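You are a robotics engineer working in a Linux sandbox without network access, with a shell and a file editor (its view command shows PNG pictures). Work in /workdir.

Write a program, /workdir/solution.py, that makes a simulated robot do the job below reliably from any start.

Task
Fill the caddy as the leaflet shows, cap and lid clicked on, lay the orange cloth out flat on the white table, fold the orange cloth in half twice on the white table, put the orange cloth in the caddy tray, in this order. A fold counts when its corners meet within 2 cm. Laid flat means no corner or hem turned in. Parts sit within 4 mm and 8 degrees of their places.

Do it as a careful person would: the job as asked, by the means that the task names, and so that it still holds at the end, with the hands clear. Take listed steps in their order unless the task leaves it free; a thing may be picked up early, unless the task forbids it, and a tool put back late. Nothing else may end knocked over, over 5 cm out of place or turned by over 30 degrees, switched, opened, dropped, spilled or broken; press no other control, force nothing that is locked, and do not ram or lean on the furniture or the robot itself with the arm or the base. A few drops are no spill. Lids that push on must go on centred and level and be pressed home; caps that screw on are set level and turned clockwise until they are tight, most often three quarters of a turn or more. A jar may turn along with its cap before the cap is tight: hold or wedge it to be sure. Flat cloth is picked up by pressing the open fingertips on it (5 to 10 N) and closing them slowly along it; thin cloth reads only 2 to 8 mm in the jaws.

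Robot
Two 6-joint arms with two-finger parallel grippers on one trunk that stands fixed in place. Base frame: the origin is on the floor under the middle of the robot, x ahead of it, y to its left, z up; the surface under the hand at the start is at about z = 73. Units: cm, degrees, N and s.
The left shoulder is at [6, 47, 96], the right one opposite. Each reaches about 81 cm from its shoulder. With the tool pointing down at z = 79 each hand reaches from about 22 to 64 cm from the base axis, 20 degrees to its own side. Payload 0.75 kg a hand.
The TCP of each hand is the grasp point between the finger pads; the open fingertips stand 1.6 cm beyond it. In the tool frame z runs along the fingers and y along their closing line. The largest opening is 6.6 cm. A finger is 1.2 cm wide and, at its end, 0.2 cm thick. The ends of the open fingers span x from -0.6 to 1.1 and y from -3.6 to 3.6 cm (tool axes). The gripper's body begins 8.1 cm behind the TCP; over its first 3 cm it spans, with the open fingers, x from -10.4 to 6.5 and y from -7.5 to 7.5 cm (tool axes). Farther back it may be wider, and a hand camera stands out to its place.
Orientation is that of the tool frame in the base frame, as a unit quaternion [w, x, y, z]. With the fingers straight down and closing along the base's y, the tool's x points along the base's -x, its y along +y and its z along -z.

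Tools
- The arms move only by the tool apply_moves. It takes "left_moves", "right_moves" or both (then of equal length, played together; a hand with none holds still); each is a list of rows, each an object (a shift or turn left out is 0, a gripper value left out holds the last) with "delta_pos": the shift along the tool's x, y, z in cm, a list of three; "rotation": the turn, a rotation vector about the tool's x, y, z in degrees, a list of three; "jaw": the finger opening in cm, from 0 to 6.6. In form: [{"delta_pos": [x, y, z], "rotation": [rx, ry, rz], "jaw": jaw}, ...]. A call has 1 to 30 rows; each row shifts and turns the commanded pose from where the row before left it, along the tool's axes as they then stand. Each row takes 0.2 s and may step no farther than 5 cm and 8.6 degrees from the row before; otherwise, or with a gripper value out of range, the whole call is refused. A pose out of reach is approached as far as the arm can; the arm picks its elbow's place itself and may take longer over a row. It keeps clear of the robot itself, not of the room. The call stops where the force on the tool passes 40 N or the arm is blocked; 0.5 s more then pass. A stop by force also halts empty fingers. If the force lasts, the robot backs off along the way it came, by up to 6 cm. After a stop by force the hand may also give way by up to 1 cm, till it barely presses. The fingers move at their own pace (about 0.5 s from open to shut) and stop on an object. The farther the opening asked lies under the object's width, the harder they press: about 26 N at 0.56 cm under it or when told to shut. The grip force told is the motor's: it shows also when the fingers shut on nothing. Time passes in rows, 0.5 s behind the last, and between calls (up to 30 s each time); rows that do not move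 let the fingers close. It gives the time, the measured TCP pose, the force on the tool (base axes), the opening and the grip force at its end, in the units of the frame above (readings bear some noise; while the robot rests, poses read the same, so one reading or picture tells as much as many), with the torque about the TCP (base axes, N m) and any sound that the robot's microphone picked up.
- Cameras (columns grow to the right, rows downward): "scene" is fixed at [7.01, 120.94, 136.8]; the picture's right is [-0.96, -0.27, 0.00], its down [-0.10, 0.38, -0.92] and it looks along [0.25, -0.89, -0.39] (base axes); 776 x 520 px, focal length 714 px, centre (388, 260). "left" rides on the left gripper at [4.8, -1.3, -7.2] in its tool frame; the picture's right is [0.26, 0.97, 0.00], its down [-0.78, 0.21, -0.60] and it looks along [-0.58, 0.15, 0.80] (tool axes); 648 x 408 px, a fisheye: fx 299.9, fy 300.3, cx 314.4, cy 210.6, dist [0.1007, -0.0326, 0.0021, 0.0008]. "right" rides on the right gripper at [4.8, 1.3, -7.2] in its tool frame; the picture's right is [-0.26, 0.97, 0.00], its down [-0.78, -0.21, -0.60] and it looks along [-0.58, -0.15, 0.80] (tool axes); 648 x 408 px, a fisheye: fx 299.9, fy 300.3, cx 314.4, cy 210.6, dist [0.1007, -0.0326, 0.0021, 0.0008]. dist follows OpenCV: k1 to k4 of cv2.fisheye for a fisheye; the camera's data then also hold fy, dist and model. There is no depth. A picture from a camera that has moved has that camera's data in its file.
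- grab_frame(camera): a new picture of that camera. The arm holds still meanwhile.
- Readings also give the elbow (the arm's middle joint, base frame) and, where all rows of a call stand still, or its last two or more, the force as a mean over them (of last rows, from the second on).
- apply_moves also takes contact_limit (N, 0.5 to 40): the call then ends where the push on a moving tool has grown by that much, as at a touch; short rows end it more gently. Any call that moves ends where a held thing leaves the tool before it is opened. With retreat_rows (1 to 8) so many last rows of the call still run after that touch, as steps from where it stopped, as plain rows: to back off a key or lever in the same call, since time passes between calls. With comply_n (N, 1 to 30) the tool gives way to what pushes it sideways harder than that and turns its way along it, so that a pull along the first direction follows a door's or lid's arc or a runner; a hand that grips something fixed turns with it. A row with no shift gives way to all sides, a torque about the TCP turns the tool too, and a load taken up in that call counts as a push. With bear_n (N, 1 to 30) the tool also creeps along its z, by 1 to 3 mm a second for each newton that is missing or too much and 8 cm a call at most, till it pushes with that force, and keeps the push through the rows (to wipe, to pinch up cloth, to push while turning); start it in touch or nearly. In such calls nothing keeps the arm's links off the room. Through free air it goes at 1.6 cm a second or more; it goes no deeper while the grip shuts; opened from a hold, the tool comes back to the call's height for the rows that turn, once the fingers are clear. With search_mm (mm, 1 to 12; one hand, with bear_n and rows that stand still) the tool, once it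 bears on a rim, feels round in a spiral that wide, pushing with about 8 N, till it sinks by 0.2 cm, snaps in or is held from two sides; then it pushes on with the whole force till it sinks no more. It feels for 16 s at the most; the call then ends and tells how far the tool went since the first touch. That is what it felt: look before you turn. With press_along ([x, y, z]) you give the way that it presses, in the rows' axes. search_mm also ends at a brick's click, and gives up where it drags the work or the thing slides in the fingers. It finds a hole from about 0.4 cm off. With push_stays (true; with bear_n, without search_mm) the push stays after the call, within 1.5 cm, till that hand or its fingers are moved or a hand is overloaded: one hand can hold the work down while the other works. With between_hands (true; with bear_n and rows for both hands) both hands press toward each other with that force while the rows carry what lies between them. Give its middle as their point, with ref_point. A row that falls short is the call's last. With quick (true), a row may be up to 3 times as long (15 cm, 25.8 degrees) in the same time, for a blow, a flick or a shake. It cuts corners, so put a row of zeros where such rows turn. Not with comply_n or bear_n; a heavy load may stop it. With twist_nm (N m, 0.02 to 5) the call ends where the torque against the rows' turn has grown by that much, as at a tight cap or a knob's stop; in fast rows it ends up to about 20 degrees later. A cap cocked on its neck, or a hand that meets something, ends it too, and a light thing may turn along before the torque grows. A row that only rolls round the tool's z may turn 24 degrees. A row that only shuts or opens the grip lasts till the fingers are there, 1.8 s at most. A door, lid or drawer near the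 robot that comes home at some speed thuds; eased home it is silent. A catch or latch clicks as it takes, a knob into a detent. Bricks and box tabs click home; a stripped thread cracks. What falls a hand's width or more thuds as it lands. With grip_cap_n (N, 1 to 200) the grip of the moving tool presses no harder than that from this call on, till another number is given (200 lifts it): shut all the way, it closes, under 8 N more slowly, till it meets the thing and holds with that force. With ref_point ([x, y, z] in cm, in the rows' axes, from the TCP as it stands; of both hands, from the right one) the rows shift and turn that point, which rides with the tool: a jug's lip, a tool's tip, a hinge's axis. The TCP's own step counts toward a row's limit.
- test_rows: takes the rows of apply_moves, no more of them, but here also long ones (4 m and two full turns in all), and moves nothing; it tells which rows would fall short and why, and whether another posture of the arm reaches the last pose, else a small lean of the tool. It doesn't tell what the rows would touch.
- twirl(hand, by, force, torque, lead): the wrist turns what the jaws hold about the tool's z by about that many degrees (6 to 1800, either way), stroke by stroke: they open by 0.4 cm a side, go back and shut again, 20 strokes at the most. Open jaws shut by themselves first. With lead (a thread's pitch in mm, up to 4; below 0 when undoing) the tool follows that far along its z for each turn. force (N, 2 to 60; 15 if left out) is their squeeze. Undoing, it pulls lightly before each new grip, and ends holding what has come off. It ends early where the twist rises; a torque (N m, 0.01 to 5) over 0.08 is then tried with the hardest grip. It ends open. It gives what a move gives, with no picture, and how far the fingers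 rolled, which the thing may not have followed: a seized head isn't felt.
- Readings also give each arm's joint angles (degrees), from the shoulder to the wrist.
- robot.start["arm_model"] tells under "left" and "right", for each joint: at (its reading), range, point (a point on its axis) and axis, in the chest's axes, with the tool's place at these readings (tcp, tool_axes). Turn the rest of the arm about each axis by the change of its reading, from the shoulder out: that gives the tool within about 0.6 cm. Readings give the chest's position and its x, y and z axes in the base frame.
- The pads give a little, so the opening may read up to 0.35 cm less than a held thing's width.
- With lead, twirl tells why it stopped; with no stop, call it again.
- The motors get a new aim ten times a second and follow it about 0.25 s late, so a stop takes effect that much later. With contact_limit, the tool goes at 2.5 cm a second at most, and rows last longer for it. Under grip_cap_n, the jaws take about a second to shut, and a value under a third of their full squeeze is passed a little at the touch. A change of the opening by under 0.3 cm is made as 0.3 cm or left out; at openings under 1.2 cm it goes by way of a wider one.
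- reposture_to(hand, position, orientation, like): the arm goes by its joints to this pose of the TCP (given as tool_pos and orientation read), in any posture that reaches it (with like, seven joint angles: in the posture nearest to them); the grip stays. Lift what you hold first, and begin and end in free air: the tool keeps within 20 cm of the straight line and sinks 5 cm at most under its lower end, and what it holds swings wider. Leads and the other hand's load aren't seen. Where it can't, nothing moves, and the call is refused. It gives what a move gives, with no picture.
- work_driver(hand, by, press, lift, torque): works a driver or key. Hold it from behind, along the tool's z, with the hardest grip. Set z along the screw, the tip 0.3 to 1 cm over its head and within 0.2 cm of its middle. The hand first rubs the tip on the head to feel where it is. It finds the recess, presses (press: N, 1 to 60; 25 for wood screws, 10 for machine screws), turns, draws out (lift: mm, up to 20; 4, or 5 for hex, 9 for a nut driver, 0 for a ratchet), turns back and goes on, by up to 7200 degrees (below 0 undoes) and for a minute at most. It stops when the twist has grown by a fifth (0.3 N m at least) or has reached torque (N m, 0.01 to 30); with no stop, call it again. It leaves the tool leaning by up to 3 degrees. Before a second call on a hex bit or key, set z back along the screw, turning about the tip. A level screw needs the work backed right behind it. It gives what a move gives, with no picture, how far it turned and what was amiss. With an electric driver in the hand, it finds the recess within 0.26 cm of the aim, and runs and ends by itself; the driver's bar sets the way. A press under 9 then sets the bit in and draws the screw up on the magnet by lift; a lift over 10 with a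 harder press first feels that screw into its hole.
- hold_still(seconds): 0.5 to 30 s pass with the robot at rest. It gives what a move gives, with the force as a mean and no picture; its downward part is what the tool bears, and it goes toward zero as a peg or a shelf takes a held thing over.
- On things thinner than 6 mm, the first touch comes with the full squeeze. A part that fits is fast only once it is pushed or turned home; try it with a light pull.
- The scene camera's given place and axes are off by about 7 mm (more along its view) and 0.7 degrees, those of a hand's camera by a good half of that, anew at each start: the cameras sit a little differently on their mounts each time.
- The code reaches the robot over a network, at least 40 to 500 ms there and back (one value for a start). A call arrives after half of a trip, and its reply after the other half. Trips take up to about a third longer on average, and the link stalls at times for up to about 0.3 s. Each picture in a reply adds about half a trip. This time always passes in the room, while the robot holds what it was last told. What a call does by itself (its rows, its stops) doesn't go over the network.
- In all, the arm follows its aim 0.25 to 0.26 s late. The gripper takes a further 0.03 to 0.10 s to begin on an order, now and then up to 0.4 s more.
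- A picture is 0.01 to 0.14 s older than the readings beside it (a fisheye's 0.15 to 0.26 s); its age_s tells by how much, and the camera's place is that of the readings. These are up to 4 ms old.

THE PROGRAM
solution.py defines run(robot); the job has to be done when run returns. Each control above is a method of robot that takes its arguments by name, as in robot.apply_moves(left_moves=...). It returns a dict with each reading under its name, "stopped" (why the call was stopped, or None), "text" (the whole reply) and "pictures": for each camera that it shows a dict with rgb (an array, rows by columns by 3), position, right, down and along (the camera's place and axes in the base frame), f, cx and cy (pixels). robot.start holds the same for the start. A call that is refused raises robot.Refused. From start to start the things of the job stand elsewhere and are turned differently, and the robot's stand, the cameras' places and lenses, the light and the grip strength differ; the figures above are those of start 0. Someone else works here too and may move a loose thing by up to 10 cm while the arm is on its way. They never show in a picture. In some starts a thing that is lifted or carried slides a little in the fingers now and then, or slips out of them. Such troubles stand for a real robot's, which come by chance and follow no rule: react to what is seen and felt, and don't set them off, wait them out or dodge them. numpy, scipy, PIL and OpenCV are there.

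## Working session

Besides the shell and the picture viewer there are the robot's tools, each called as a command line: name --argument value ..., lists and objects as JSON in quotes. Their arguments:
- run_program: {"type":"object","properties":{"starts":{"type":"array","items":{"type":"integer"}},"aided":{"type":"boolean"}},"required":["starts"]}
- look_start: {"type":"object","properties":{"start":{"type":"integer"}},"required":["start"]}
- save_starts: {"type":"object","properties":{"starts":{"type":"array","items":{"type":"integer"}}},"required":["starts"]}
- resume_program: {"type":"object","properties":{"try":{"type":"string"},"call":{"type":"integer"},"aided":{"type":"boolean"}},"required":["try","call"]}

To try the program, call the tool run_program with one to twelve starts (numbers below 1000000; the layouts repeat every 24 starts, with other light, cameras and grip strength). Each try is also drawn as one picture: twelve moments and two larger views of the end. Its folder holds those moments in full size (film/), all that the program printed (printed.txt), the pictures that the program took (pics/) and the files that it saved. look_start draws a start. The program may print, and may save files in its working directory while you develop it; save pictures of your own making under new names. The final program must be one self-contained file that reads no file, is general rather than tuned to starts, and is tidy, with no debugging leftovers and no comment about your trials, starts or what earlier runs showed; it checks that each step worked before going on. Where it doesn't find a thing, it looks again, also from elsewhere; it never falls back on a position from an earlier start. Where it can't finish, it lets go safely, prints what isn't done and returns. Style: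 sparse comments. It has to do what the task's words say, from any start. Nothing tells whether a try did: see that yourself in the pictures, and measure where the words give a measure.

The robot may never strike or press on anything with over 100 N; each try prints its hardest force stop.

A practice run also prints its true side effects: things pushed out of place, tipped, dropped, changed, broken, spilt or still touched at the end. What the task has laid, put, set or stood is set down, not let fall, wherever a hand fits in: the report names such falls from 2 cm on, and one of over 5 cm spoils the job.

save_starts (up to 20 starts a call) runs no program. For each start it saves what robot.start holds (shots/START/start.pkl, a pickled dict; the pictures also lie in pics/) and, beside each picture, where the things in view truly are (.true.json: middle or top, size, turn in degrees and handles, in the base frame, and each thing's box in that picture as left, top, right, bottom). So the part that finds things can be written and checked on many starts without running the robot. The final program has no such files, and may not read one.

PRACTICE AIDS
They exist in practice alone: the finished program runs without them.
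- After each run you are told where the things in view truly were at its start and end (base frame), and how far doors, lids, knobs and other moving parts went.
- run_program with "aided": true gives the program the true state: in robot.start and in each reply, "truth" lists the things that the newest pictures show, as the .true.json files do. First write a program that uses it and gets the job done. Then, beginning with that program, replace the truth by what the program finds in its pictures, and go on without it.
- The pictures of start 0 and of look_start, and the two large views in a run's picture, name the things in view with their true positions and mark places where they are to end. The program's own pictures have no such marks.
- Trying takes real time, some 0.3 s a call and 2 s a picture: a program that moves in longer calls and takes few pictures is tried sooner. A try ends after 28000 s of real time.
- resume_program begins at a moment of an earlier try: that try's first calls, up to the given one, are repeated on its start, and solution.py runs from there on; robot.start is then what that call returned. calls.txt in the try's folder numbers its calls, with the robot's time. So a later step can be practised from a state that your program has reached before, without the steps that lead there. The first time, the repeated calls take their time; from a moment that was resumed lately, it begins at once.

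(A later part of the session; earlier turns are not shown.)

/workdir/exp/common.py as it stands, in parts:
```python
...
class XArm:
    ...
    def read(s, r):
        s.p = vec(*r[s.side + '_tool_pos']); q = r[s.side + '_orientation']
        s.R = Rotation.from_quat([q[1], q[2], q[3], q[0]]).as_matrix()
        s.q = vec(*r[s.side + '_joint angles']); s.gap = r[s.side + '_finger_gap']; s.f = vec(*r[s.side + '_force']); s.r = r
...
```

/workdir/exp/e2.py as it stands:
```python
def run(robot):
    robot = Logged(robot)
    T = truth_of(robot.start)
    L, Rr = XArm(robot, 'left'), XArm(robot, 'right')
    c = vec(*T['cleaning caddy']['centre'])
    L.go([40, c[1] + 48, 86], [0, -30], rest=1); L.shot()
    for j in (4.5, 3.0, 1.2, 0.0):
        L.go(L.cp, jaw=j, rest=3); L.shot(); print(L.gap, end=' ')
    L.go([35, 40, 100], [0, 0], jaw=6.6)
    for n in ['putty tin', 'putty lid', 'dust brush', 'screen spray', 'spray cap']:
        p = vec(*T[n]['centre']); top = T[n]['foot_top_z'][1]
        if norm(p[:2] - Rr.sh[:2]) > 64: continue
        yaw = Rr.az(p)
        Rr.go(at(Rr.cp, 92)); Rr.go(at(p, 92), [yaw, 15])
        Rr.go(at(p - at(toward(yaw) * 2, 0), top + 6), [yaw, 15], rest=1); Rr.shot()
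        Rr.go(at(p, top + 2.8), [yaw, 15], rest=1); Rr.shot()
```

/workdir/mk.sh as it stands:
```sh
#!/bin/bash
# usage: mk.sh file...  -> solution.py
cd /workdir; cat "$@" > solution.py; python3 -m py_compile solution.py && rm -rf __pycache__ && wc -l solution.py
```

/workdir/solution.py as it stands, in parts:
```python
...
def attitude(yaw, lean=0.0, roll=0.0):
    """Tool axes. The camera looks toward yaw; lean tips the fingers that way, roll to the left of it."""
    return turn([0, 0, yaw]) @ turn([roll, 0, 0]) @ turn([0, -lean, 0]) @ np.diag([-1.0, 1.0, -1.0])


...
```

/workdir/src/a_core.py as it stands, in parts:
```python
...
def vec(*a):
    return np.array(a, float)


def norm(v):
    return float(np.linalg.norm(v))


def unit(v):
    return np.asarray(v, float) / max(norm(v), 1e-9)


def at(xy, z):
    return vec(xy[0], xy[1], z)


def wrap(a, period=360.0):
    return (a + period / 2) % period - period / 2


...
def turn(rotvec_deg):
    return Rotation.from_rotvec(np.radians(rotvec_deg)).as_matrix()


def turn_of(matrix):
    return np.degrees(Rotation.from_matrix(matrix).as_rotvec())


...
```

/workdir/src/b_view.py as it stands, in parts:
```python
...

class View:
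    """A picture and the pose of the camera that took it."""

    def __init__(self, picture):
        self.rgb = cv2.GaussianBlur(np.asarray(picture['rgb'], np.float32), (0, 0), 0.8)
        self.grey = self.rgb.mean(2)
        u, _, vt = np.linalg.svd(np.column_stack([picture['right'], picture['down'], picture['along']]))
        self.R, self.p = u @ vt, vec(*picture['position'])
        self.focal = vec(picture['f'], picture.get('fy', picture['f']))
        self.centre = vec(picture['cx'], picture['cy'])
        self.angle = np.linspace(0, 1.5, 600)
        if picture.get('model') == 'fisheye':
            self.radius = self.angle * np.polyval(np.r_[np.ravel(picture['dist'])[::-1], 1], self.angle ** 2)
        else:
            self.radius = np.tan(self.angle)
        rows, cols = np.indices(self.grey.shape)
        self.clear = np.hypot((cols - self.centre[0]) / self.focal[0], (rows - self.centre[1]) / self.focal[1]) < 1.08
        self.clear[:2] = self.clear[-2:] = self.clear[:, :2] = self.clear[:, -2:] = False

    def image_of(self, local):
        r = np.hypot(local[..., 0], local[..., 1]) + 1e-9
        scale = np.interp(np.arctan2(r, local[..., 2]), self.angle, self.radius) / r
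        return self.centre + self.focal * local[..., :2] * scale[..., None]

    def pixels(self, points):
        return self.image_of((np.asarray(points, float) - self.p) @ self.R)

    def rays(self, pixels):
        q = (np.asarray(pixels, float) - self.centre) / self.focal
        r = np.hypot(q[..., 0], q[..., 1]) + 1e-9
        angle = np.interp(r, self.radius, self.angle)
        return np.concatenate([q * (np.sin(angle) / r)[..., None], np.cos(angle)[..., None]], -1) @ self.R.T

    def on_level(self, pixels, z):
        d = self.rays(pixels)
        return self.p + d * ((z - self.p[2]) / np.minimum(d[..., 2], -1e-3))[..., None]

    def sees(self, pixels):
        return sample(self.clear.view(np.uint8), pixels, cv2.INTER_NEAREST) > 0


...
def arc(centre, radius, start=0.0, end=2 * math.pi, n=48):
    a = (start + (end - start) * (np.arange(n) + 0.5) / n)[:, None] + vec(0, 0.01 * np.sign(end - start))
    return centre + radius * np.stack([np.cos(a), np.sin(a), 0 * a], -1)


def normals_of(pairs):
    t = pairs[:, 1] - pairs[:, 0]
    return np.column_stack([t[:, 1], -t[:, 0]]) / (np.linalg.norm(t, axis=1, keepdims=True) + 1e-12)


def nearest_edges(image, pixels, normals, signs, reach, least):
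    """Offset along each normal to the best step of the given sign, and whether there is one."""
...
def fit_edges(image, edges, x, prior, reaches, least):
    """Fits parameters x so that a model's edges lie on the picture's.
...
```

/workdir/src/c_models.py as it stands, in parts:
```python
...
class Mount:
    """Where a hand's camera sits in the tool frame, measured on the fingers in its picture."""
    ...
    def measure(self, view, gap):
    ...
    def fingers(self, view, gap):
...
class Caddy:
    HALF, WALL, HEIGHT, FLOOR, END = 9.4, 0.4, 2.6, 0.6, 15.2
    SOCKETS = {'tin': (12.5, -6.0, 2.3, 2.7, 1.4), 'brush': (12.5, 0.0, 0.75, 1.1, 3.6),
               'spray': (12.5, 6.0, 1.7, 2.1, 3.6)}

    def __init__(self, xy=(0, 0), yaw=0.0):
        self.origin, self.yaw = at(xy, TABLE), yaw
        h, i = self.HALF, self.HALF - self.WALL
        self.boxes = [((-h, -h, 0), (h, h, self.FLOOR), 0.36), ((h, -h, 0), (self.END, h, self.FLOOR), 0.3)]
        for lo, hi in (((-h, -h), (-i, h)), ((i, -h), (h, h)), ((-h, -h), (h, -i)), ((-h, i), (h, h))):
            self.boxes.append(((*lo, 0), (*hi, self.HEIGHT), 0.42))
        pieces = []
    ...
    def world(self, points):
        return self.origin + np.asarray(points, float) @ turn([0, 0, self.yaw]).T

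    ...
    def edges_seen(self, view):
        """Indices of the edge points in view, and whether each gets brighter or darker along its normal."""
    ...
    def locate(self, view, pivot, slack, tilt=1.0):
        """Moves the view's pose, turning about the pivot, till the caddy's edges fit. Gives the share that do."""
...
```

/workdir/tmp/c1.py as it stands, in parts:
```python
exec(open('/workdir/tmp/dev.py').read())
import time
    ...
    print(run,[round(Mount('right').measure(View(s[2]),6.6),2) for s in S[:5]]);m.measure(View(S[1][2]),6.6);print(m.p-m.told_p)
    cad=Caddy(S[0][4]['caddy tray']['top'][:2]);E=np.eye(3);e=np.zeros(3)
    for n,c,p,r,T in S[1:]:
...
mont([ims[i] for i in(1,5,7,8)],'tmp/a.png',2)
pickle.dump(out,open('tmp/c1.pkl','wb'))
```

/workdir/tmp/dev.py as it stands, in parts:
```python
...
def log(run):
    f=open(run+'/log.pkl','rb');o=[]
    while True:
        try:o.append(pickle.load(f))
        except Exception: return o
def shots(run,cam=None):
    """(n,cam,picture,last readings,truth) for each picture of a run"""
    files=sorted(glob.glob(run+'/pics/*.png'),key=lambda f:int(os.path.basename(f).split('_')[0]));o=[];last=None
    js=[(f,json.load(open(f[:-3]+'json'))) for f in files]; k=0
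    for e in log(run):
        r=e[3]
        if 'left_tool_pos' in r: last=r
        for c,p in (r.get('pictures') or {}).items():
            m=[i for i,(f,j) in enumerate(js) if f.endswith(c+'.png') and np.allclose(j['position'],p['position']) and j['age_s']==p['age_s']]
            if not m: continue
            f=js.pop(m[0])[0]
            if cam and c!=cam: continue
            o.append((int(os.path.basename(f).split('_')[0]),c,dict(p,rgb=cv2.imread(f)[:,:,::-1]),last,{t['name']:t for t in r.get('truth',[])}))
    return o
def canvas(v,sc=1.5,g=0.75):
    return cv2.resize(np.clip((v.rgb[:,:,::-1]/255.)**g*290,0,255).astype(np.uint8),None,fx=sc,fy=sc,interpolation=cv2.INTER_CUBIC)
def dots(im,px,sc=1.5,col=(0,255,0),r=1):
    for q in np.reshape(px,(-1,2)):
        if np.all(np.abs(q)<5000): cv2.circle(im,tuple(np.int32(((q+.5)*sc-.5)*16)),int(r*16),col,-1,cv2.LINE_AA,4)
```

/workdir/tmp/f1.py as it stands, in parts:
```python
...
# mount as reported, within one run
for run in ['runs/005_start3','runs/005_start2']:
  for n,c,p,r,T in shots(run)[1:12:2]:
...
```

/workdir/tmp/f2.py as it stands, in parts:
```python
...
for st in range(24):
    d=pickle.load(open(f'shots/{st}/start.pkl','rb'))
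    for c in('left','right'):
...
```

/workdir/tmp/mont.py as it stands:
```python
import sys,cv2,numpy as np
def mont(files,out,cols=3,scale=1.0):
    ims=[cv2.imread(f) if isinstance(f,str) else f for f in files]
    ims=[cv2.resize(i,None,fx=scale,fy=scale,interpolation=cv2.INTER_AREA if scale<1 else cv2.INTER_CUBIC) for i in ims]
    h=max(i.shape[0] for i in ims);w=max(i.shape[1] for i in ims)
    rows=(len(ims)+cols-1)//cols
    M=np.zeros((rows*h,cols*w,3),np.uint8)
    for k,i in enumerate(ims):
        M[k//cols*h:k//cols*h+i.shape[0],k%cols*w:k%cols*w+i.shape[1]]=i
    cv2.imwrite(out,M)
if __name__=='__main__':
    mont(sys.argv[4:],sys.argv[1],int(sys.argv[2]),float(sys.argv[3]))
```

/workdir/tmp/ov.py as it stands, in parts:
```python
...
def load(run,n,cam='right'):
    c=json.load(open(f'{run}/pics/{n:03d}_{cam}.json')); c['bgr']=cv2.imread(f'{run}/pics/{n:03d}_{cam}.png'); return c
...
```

View /workdir/tmp/a.png

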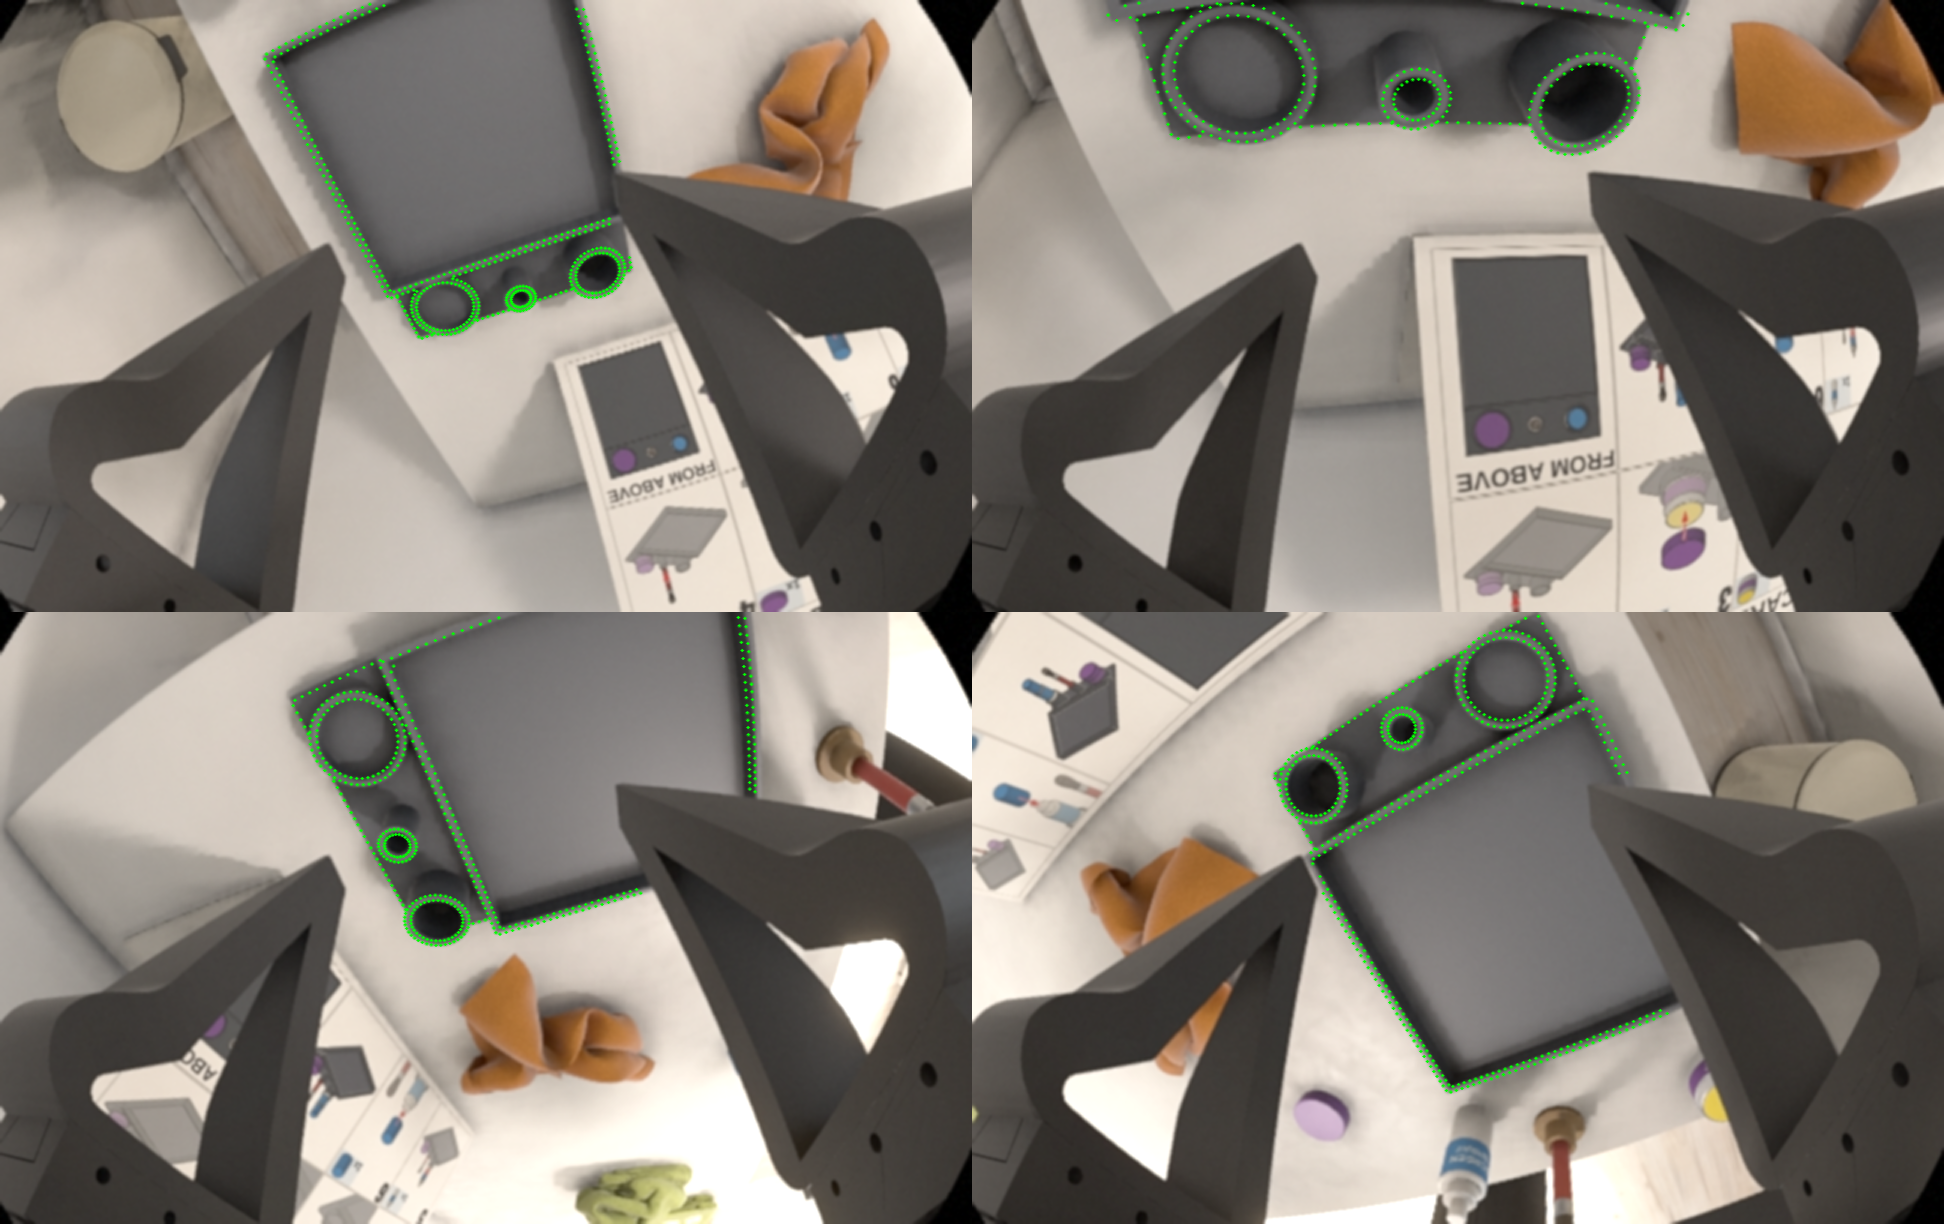

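```bash
cd /workdir; cat > tmp/c2.py <<'E'
exec(open('/workdir/tmp/dev.py').read())
from scipy.sparse import lil_matrix
D=[d for d in pickle.load(open('tmp/c1.pkl','rb'))]
names='ho hi H hp END F tx ty ti to th bx by bi bo bh sx sy si so sh'.split()
g0=vec(9.4,9.0,2.6,9.4,15.2,.6,12.5,-6,2.3,2.7,1.4,12.5,0,.75,1.1,3.6,12.5,6,1.7,2.1,3.6)
sig=np.ones(len(g0));sig[[3,4,20]]=.003
def seg(a,b,n):
    a,b=vec(*a),vec(*b);p=a+np.outer((np.arange(n)+.5)/n,b-a);return np.stack([p,p+.01*unit(b-a)],1)
def pairs(g):
    o=[]
    for half,n in((g[0],41),(g[1],40)):
        c=[(-half,-half),(half,-half),(half,half),(-half,half)];o+=[seg(at(c[k-1],g[2]),at(c[k],g[2]),n) for k in range(4)]
    h=g[3];pl=[(9.4,-h),(g[4],-h),(g[4],h),(9.4,h)]
    o+=[seg(at(pl[k],g[5]),at(pl[k+1],g[5]),n) for k,n in enumerate((12,41,12))]
    for k in(6,11,16): o+=[arc(vec(g[k],g[k+1],g[k+4]),g[k+j],n=int(16+12*g0[k+j])) for j in(2,3)]
    return np.concatenate(o)
g=g0.copy()
for it,reach in enumerate((5,4,3,3,2,2)):
    Caddy.HALF,Caddy.WALL,Caddy.HEIGHT,Caddy.FLOOR=g[0],g[0]-g[1],g[2],g[5]
    Caddy.SOCKETS=dict(tin=tuple(g[6:11]),brush=tuple(g[11:16]),spray=tuple(g[16:21]))
    obs=[]
    for d in D:
        v=d['v'];cad=Caddy(d['cad'].origin);cad.pairs=pairs(g);k,s=cad.edges_seen(v);q=v.pixels(cad.world(cad.pairs[k]));nn=normals_of(q)
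        off,f=nearest_edges(np.sqrt(v.grey),q[:,0],nn,s,reach,.15)
        dist=np.linalg.norm(cad.world(cad.pairs[k,0])-v.p,axis=1);f&=dist<24
        obs.append((k[f],(q[:,0]+off[:,None]*nn)[f],nn[f]))
    G=len(g)
    def res(x):
        P=pairs(x[:G])[:,0];o=[]
        for i,(d,(k,t,nn)) in enumerate(zip(D,obs)):
            w=x[G+6*i:G+6*i+6];v=d['v'];o.append(((v.image_of((P[k]+d['cad'].origin-v.p-w[:3])@(turn(w[3:])@v.R))-t)*nn).sum(1)*2)
        return np.r_[np.concatenate(o),(x[:G]-g0)/sig,x[G:]*2]
    N=sum(len(o[0]) for o in obs);S=lil_matrix((N+G+6*len(D),G+6*len(D)));r=0
    for i,o in enumerate(obs):S[r:r+len(o[0]),:G]=1;S[r:r+len(o[0]),G+6*i:G+6*i+6]=1;r+=len(o[0])
    for k in range(G+6*len(D)):S[N+k,k]=1
    s=least_squares(res,np.r_[g,np.zeros(6*len(D))],jac_sparsity=S,loss='soft_l1',max_nfev=8,x_scale='jac');g=s.x[:G]
    for i,d in enumerate(D):w=s.x[G+6*i:G+6*i+6];d['v'].p=d['v'].p+w[:3];d['v'].R=turn(w[3:])@d['v'].R
    print(N,np.median(np.abs(s.fun[:N]))/2,' '.join('%s=%.2f'%z for z in zip(names,g)))
E
python3 tmp/c2.py
```

```text
3816 0.6688787201517739 ho=9.40 hi=9.00 H=2.60 hp=9.40 END=15.20 F=0.60 tx=12.50 ty=-6.00 ti=2.30 to=2.70 th=1.40 bx=12.50 by=-0.00 bi=0.75 bo=1.10 bh=3.60 sx=12.50 sy=6.00 si=1.70 so=2.10 sh=3.60
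3794 0.6305704439424504 ho=9.40 hi=9.00 H=2.60 hp=9.40 END=15.20 F=0.60 tx=12.50 ty=-6.00 ti=2.30 to=2.70 th=1.41 bx=12.50 by=-0.01 bi=0.75 bo=1.10 bh=3.59 sx=12.50 sy=6.00 si=1.70 so=2.10 sh=3.60
3745 0.3971595153667711 ho=9.53 hi=9.07 H=2.28 hp=9.40 END=15.21 F=0.62 tx=12.46 ty=-5.94 ti=2.26 to=2.71 th=1.60 bx=12.45 by=-0.05 bi=0.73 bo=1.12 bh=3.62 sx=12.47 sy=6.00 si=1.65 so=2.07 sh=3.60
3590 0.33000564054603215 ho=9.45 hi=8.99 H=2.27 hp=9.40 END=15.17 F=0.50 tx=12.27 ty=-5.80 ti=2.22 to=2.66 th=1.82 bx=12.32 by=-0.01 bi=0.67 bo=1.12 bh=3.61 sx=12.33 sy=6.01 si=1.62 so=2.05 sh=3.60
3842 0.3131266381420518 ho=9.48 hi=9.01 H=2.26 hp=9.40 END=15.20 F=0.53 tx=12.32 ty=-5.83 ti=2.23 to=2.67 th=1.78 bx=12.36 by=-0.01 bi=0.68 bo=1.12 bh=3.60 sx=12.36 sy=6.01 si=1.62 so=2.05 sh=3.60
3694 0.3131787982359072 ho=9.47 hi=9.01 H=2.23 hp=9.40 END=15.20 F=0.51 tx=12.32 ty=-5.82 ti=2.23 to=2.67 th=1.76 bx=12.35 by=-0.01 bi=0.68 bo=1.12 bh=3.60 sx=12.34 sy=6.00 si=1.62 so=2.05 sh=3.60
```

```bash
cd /workdir; cat >> tmp/dev.py <<'E'
def gn(res,x,its=3,c=1.0,nrob=None):
    x=np.array(x,float)
    for _ in range(its):
        r=res(x);J=np.column_stack([(res(x+1e-4*e)-r)/1e-4 for e in np.eye(len(x))]);d=np.zeros(len(x))
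        for _ in range(6):
            m=r+J@d;w=1/(1+(m/c)**2)
            if nrob is not None:w[nrob:]=1
            H=J.T@(w[:,None]*J);d=-np.linalg.solve(H,J.T@(w*r))
        x=x+d
    return x,res(x),np.sqrt(np.diag(np.linalg.inv(H)))
E
python3 - <<'E'
s=open('/workdir/tmp/c2.py').read()
a=s.index("    N=sum(len(o[0])");b=s.index("    for i,d in enumerate(D):w=s.x")
s=s[:a]+"""    N=sum(len(o[0]) for o in obs)
    class s: pass
    s.x,s.fun,sd=gn(res,np.r_[g,np.zeros(6*len(D))],1,1.0,N);g=s.x[:G]
"""+s[b:]
s=s.replace("x[G:]*2]","x[G:]*.3]").replace("(5,4,3,3,2,2)","(6,5,4,4,3,3,2)").replace("dist<24","dist<28")
s+="""
print(sd[:G])
for d in D[:28]:
    v,m=d['v'],d['m'];R1=v.R@m.R.T;print(d['n'],v.p-R1@m.p-d['pt'],turn_of(R1@d['Rt'].T))
ims=[]
for i in(5,18,23,36):
    d=D[i];v=d['v'];cad=Caddy(d['cad'].origin);cad.pairs=pairs(g);k,s=cad.edges_seen(v);im=canvas(v,3,.5);dots(im,v.pixels(cad.world(cad.pairs[k,0])),3);ims.append(im[:420,400:1750] if i!=23 else im[150:570,400:1750])
mont(ims,'tmp/a.png',1)
"""
open('/workdir/tmp/c2.py','w').write(s)
E
python3 tmp/c2.py
```

```text
7201 0.2700887576101221 ho=9.46 hi=8.99 H=2.18 hp=9.40 END=15.20 F=0.47 tx=12.32 ty=-5.83 ti=2.24 to=2.68 th=1.68 bx=12.31 by=-0.03 bi=0.68 bo=1.12 bh=3.61 sx=12.31 sy=5.97 si=1.63 so=2.05 sh=3.60
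7307 0.2263380393410039 ho=9.46 hi=9.00 H=2.16 hp=9.40 END=15.20 F=0.46 tx=12.30 ty=-5.82 ti=2.23 to=2.68 th=1.69 bx=12.30 by=-0.02 bi=0.67 bo=1.12 bh=3.60 sx=12.30 sy=5.96 si=1.62 so=2.05 sh=3.60
7220 0.22135385148152728 ho=9.46 hi=9.00 H=2.16 hp=9.40 END=15.20 F=0.46 tx=12.30 ty=-5.82 ti=2.23 to=2.68 th=1.69 bx=12.30 by=-0.02 bi=0.68 bo=1.12 bh=3.59 sx=12.30 sy=5.96 si=1.62 so=2.05 sh=3.60
7224 0.222531901669818 ho=9.46 hi=9.00 H=2.16 hp=9.40 END=15.20 F=0.46 tx=12.30 ty=-5.82 ti=2.23 to=2.68 th=1.69 bx=12.30 by=-0.02 bi=0.68 bo=1.12 bh=3.59 sx=12.30 sy=5.96 si=1.62 so=2.05 sh=3.60
7174 0.21933299975714493 ho=9.46 hi=9.00 H=2.16 hp=9.40 END=15.20 F=0.45 tx=12.30 ty=-5.82 ti=2.23 to=2.68 th=1.69 bx=12.30 by=-0.02 bi=0.68 bo=1.12 bh=3.59 sx=12.29 sy=5.96 si=1.62 so=2.05 sh=3.60
7189 0.22027182026746467 ho=9.46 hi=9.00 H=2.16 hp=9.40 END=15.20 F=0.45 tx=12.30 ty=-5.82 ti=2.23 to=2.68 th=1.69 bx=12.30 by=-0.02 bi=0.68 bo=1.12 bh=3.59 sx=12.29 sy=5.96 si=1.62 so=2.05 sh=3.60
7174 0.21950213547973113 ho=9.46 hi=9.00 H=2.16 hp=9.40 END=15.20 F=0.45 tx=12.30 ty=-5.82 ti=2.23 to=2.68 th=1.69 bx=12.30 by=-0.02 bi=0.68 bo=1.12 bh=3.59 sx=12.29 sy=5.96 si=1.62 so=2.05 sh=3.60
[0.01 0.01 0.01 0.   0.   0.01 0.01 0.   0.   0.   0.01 0.01 0.01 0.   0.   0.01 0.01 0.01 0.   0.   0.  ]
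8 [-0.3   0.23  0.7 ] [ 4.56  0.52 -3.99]
10 [-0.14  0.06  0.68] [ 4.55  0.35 -4.47]
12 [-0.3   0.18  0.2 ] [ 3.94 -0.59 -4.58]
15 [-0.05 -0.12  0.49] [ 4.25 -0.53 -5.08]
17 [-0.09 -0.26  0.47] [ 3.65 -0.96 -5.45]
19 [-0.1  -0.16  0.43] [ 4.11 -0.38 -5.13]
21 [ 0.02 -0.22  0.65] [ 4.48  0.56 -4.99]
24 [-0.15  0.32  0.18] [ 3.49 -1.28 -4.65]
26 [-0.43  0.19  0.15] [ 5.   -0.73 -4.18]
28 [-0.61  0.11  0.22] [ 5.07 -0.98 -4.3 ]
31 [-0.48  0.19  0.8 ] [ 4.93  0.97 -4.4 ]
33 [-0.47  0.51  0.83] [ 4.37  1.08 -4.67]
35 [-0.33  0.57  1.38] [ 3.84  2.64 -4.42]
38 [-0.19  0.22  0.71] [ 4.45  0.71 -4.  ]
8 [ 0.12 -0.37  0.54] [1.75 2.31 0.93]
10 [ 0.13 -0.32  0.56] [2.   2.54 0.7 ]
12 [-0.05 -0.1   0.11] [1.43 1.95 0.71]
15 [ 0.09 -0.11 -0.07] [1.09 1.72 0.8 ]
17 [ 0.07  0.03 -0.06] [0.93 1.67 0.61]
19 [ 0.14 -0.08 -0.02] [0.87 1.92 0.56]
21 [ 0.14 -0.16 -0.06] [0.87 2.18 0.7 ]
24 [0.01 0.17 0.06] [1.18 1.98 0.57]
26 [ 0.04 -0.17 -0.16] [0.19 2.22 0.07]
28 [-0.06 -0.23 -0.18] [-0.22  2.   -0.2 ]
31 [ 0.17 -0.16  0.8 ] [1.46 2.68 0.67]
33 [ 0.12 -0.15  0.55] [1.07 2.27 0.78]
35 [ 0.43 -0.22  1.2 ] [0.27 3.73 0.83]
38 [ 0.27 -0.42  0.57] [1.9  2.59 0.88]
```

View /workdir/tmp/a.png

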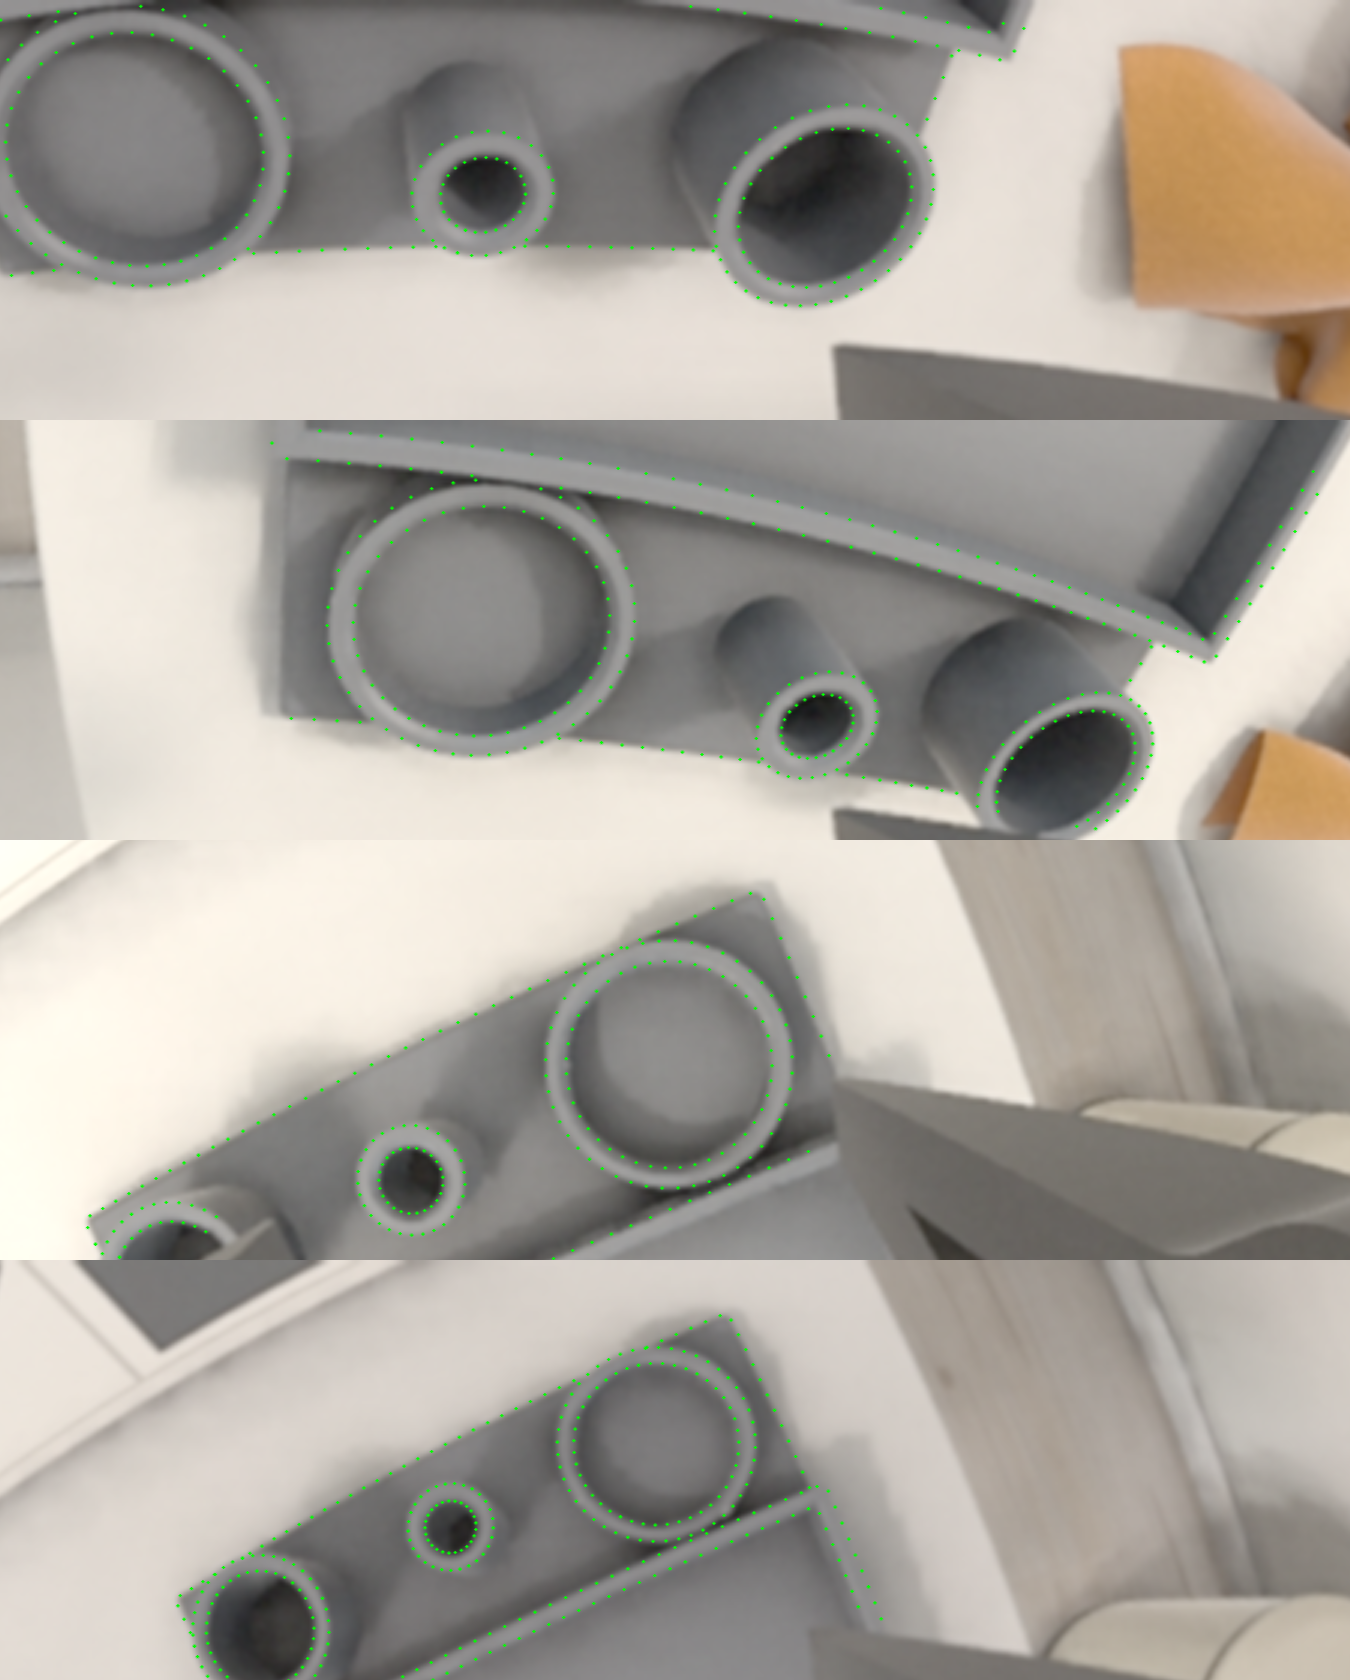

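```bash
cd /workdir
python3 - <<'E'
import re
s=open('/workdir/src/c_models.py').read()
s=s.replace("HALF, WALL, HEIGHT, FLOOR, END = 9.4, 0.4, 2.6, 0.6, 15.2","HALF, WALL, HEIGHT, FLOOR, END = 9.43, 0.45, 2.17, 0.5, 15.18")
s=s.replace("""{'tin': (12.5, -6.0, 2.3, 2.7, 1.4), 'brush': (12.5, 0.0, 0.75, 1.1, 3.6),
               'spray': (12.5, 6.0, 1.7, 2.1, 3.6)}""","""{'tin': (12.28, -5.8, 2.23, 2.67, 1.7), 'brush': (12.28, 0.0, 0.68, 1.12, 3.6),
               'spray': (12.28, 5.97, 1.62, 2.05, 3.6)}""")
open('/workdir/src/c_models.py','w').write(s)
E
cat > tmp/col.py <<'E'
exec(open('/workdir/tmp/dev.py').read())
def white(v):
    px=v.rgb[::4,::4][v.clear[::4,::4]];g=px.mean(1);sat=(px.max(1)-px.min(1))/(px.max(1)+1)
    px=px[(g>np.percentile(g,55))&(sat<.35)];return np.median(px,0)
H=np.zeros((100,360));W=[]
for st in range(24):
    d=pickle.load(open(f'shots/{st}/start.pkl','rb'))
    for c in('left','right'):
        v=View(d['pictures'][c]);w=white(v);W.append(w);hsv=cv2.cvtColor((v.rgb/w).astype(np.float32),cv2.COLOR_RGB2HSV)
        m=(hsv[...,2]>.2)&v.clear&(np.hypot(cv2.Sobel(v.grey,-1,1,0),cv2.Sobel(v.grey,-1,0,1))<40)
        np.add.at(H,(np.clip(hsv[...,1][m]*100,0,99).astype(int),(hsv[...,0][m].astype(int)+60)%360),1)
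print(np.min(W,0),np.max(W,0));W=np.array(W);print((W[:,0]/W[:,2]).round(2))
im=cv2.applyColorMap(np.clip(np.log1p(H)*30,0,255).astype(np.uint8),cv2.COLORMAP_JET);im=cv2.resize(im,None,fx=4,fy=4,interpolation=0)
for h in range(-60,300,20):cv2.putText(im,str(h),((h+60)*4,395),0,.4,(255,255,255));cv2.line(im,((h+60)*4,0),((h+60)*4,380),(90,90,90))
for s in range(0,100,20):cv2.line(im,(0,s*4),(1440,s*4),(90,90,90))
cv2.imwrite('tmp/a.png',im)
E
python3 tmp/col.py
```

```text
[126.71 118.85 108.76] [254.42 253.91 253.76]
[1.13 1.16 1.19 1.15 1.17 1.29 1.01 1.2  1.12 1.16 1.04 1.15 1.06 1.14 1.03 1.12 1.06 1.18 1.19 1.14 1.02 1.   1.21 1.24 1.16 1.12 1.05 1.09 1.   1.   1.1  1.09 1.02
 1.02 1.24 1.2  1.08 1.13 1.2  1.14 1.   1.09 1.15 1.16 1.09 1.07 1.23 1.17]
```

View /workdir/tmp/a.png

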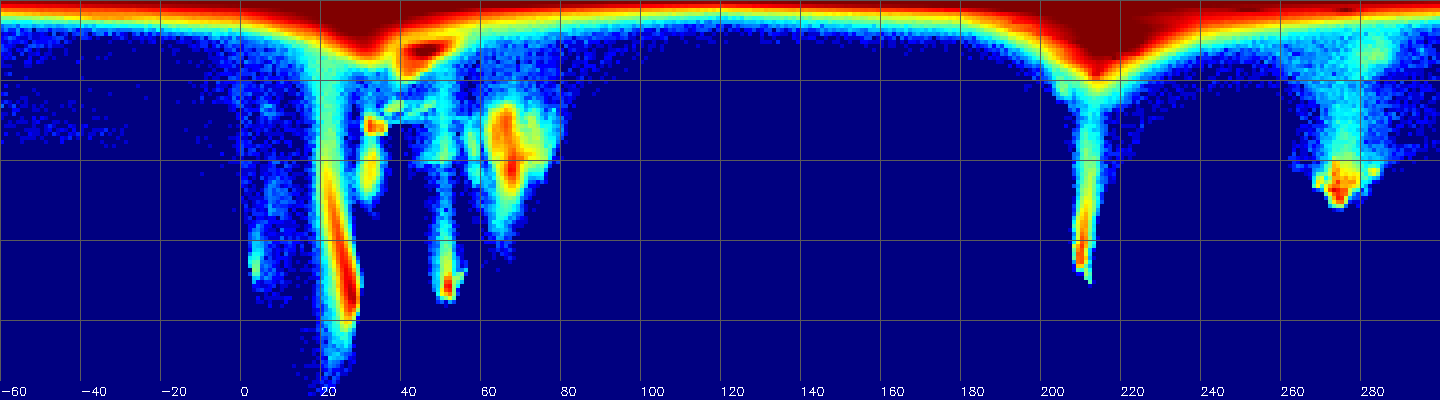

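```bash
cd /workdir; python3 - <<'E'
s=open('/workdir/src/b_view.py').read()
s=s.replace('''class View:
    """A picture and the pose of the camera that took it."""
''','''COLOURS = {'red': (3, 9, 0.35), 'orange': (23.5, 9, 0.33), 'yellow': (52, 8, 0.45), 'blue': (209, 12, 0.33),
           'purple': (275, 20, 0.25)}  # hue, its tolerance, least saturation


class View:
    """A picture and the pose of the camera that took it."""
''')
s=s.replace('''self.clear[:, -2:] = False
''','''self.clear[:, -2:] = False
        px = self.rgb[::4, ::4][self.clear[::4, ::4]]
        plain = np.ptp(px, axis=1) < 0.35 * px.max(1) + 1
        px = px[plain] if plain.sum() > 200 else px
        self.white = np.median(px[px.mean(1) >= np.percentile(px.mean(1), 70)], 0) + 1
        self.hsv = cv2.cvtColor((self.rgb / self.white).astype(np.float32), cv2.COLOR_RGB2HSV)

    def tint(self, colour):
        """How strongly each pixel shows a colour."""
        if colour == 'white':
            return 0.5 * (1 - self.hsv[..., 1]) * self.hsv[..., 2]
        hue, tolerance, _ = COLOURS[colour]
        off = np.abs(wrap(self.hsv[..., 0] - hue)) / tolerance
        return self.hsv[..., 1] * self.hsv[..., 2] * np.clip(2 - off, 0, 1)

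    def mask(self, colour):
        hue, tolerance, least = COLOURS[colour]
        h, s, v = np.moveaxis(self.hsv, -1, 0)
        return (np.abs(wrap(h - hue)) < tolerance) & (s > least) & (s * v > 0.07)
''')
open('/workdir/src/b_view.py','w').write(s)
E
cat > tmp/p1.py <<'E'
exec(open('/workdir/tmp/dev.py').read())
def outline(band,eye):
    colour,r,low,high,solid=band
    a=math.atan2(eye[1],eye[0]);h=math.acos(min(1,r/max(norm(eye[:2]),1e-6)))
    rim=lambda t,z:vec(r*math.cos(t),r*math.sin(t),z)
    def seg(a,b,n=10):
        p=a+np.outer((np.arange(n)+.5)/n,b-a);return np.stack([p,p+.01*unit(b-a)],1)
    o=[arc(vec(0,0,low),r,a-h,a+h,24)]
    if high>low+.01:o+=[seg(rim(a+h,low),rim(a+h,high)),seg(rim(a-h,high),rim(a-h,low))]
    o.append(arc(vec(0,0,high),r,a+h,a-h+(2*math.pi if solid else 0),24))
    return np.concatenate(o)
B={'putty tin':[['yellow',1.87,3.7,3.7,True],['purple',2.15,1.0,2.3,False]],'putty lid':[['purple',2.4,0,1.3,True]],'spray cap':[['blue',1.5,0,3,True]],'screen spray':[['blue',1.55,3.6,6.5,False]],'dust brush':[['red',.6,1.8,7.3,False]]}
ims=[]
for run in ['runs/005_start2','runs/005_start3','runs/005_start4','runs/005_start5']:
    S=shots(run,'right');m=Mount('right');m.measure(View(S[3][2]),6.6);T0=S[0][4]
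    cad=Caddy(T0['caddy tray']['top'][:2]);E=np.eye(3);e=np.zeros(3)
    for k,(n,c,p,r,T) in enumerate(S):
        v=View(p);Rt=v.R@m.told_R.T;pt=v.p-Rt@m.told_p;v.clear&=~m.fingers(v,6.6)
        v.R=E@Rt@m.R;v.p=pt+e+E@Rt@m.p
        if k==0:
            for sl,tl in((3.5,3),(1,1.5)): sh,cnt=cad.locate(v,pt,sl,tl)
            R1=v.R@m.R.T;E=R1@Rt.T;e=v.p-R1@m.p-pt;print(run,sh,cnt,e,turn_of(E));continue
        nm=min(B,key=lambda q:norm(vec(*T0[q]['centre'][:2])-pt[:2]));base=at(T0[nm]['centre'],T0[nm]['foot_top_z'][0])
        im=canvas(v,2);txt=''
        bands=B[nm];tints=[v.tint(b[0]) for b in bands]
        # free: position (3) and, where marked, the band's heights
        free={'putty tin':[(1,2),(1,3),(0,1)],'putty lid':[(0,2)],'spray cap':[(0,2)],'screen spray':[(0,2),(0,3)],'dust brush':[(0,1),(0,3)]}[nm]
        def bb(x):
            o=[list(b) for b in bands]
            for j,(i,q) in enumerate(free):o[i][q]+=x[3+j]
            return o
        def pl(x):
            return np.concatenate([v.pixels(base+x[:3]+outline(b,v.p-base-x[:3]))+[0,408*i] for i,b in enumerate(bb(x))])
        def edges(x):
            q=pl(x);ok=np.flatnonzero(v.sees(q[:,0]%[1e9,408]));return np.ones(len(ok)),lambda x:pl(x)[ok]
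        nf=len(free);zs=.02 if nm in('screen spray','dust brush') else 1
        x,sh,cnt=fit_edges(np.vstack(tints),edges,np.zeros(3+nf),(np.zeros(3+nf),[1,1,zs]+[.5]*nf),(25,15,10,6,4,3,2),.03)
        print(n,nm,'%.2f'%sh,x[:3],np.array([b[1:4] for b in bb(x)]).ravel())
        dots(im,pl(x)[:,0]%[1e9,408],2)
        if run[-1]=='3' and k%2==0:ims.append(im[:400,440:840])
mont(ims,'tmp/a.png',5)
E
python3 tmp/p1.py
```

```text
runs/005_start2 0.6198347107438017 300 [-1.82 -0.89  0.39] [-2.73 -1.81  4.76]
17 putty tin 0.83 [-1.77 -0.79  0.84] [1.9  3.7  3.7  2.15 1.32 2.68]
20 putty tin 0.84 [-1.87 -0.91  0.79] [1.89 3.7  3.7  2.15 1.36 2.68]
24 putty lid 1.00 [-1.84 -0.35  0.27] [2.4  1.16 1.3 ]
27 putty lid 1.00 [-1.86 -0.4   0.41] [2.4  1.17 1.3 ]
32 dust brush 0.84 [-0.84 -0.26 -0.  ] [0.7  1.8  6.68]
34 dust brush 0.88 [-1.01 -0.46 -0.  ] [0.7  1.8  6.69]
39 screen spray 0.37 [-0.28  0.3   0.  ] [1.55 3.47 6.81]
41 screen spray 0.31 [-0.28  0.3  -0.  ] [1.55 3.25 6.85]
46 spray cap 0.94 [-1.64 -0.35  0.01] [1.5  2.76 3.  ]
48 spray cap 0.97 [-1.71 -0.51  0.18] [1.5  2.83 3.  ]
runs/005_start3 0.7572383073496659 340 [-0.13  0.03  0.36] [ 0.87  1.93 -0.24]
17 putty tin 0.85 [-0.54  0.27  0.95] [1.81 3.7  3.7  2.15 1.36 2.86]
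20 putty tin 0.88 [-0.43  0.33  0.81] [1.81 3.7  3.7  2.15 1.37 2.83]
24 putty lid 0.87 [-0.18  0.77  0.03] [2.4 0.  1.3]
27 putty lid 0.88 [-0.14  0.77  0.16] [ 2.4 -0.   1.3]
31 dust brush 0.35 [ 0.24 -0.06  0.  ] [0.47 1.8  7.32]
34 dust brush 0.31 [0.26 0.03 0.  ] [0.52 1.8  7.53]
38 screen spray 0.72 [-0.2  0.6  0. ] [1.55 4.1  7.  ]
41 screen spray 0.74 [-0.32  0.54  0.  ] [1.55 4.35 7.23]
46 spray cap 1.00 [-0.11  0.76 -0.02] [1.5  0.02 3.  ]
48 spray cap 1.00 [-0.18  0.7   0.13] [1.5  0.06 3.  ]
runs/005_start4 0.682 341 [ 0.2  -0.39  0.17] [-2.49 -1.63  6.3 ]
17 putty tin 0.81 [ 0.03 -0.69  0.62] [1.85 3.7  3.7  2.15 1.38 2.76]
20 putty tin 0.83 [ 0.18 -0.76  0.53] [1.84 3.7  3.7  2.15 1.44 2.68]
24 putty lid 1.00 [ 0.31 -0.41 -0.12] [2.4  1.28 1.3 ]
27 putty lid 0.88 [ 0.41 -0.45 -0.05] [ 2.4  -0.02  1.3 ]
31 dust brush 0.82 [-0.11 -0.14 -0.  ] [0.66 1.8  7.12]
34 dust brush 0.82 [ 0.02 -0.27 -0.  ] [0.65 1.8  7.1 ]
38 screen spray 0.69 [-0.11 -0.42  0.  ] [1.55 3.93 6.9 ]
41 screen spray 0.87 [-0.1  -0.58  0.  ] [1.55 4.4  7.29]
45 spray cap 0.99 [ 0.07 -0.28 -0.06] [1.5  0.08 3.  ]
48 spray cap 0.94 [ 0.12 -0.39  0.09] [1.5  0.14 3.  ]
runs/005_start5 0.779510022271715 350 [ 0.13 -0.43  0.1 ] [-0.84  0.9   5.56]
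17 putty tin 0.80 [-0.41  0.04  0.65] [1.83 3.7  3.7  2.15 1.28 2.77]
20 putty tin 0.83 [-0.3   0.02  0.53] [1.84 3.7  3.7  2.15 1.32 2.76]
25 putty lid 0.96 [-0.33  0.54  0.08] [2.4  0.01 1.3 ]
27 putty lid 0.93 [-0.24  0.46  0.21] [ 2.4  -0.02  1.3 ]
32 dust brush 0.76 [-0.4   0.39 -0.  ] [0.65 1.8  7.23]
34 dust brush 0.65 [-0.34  0.36  0.  ] [0.64 1.8  7.35]
39 screen spray 0.74 [-0.31  0.37  0.  ] [1.55 3.97 6.93]
41 screen spray 0.66 [-0.31  0.25  0.  ] [1.55 4.11 7.07]
```

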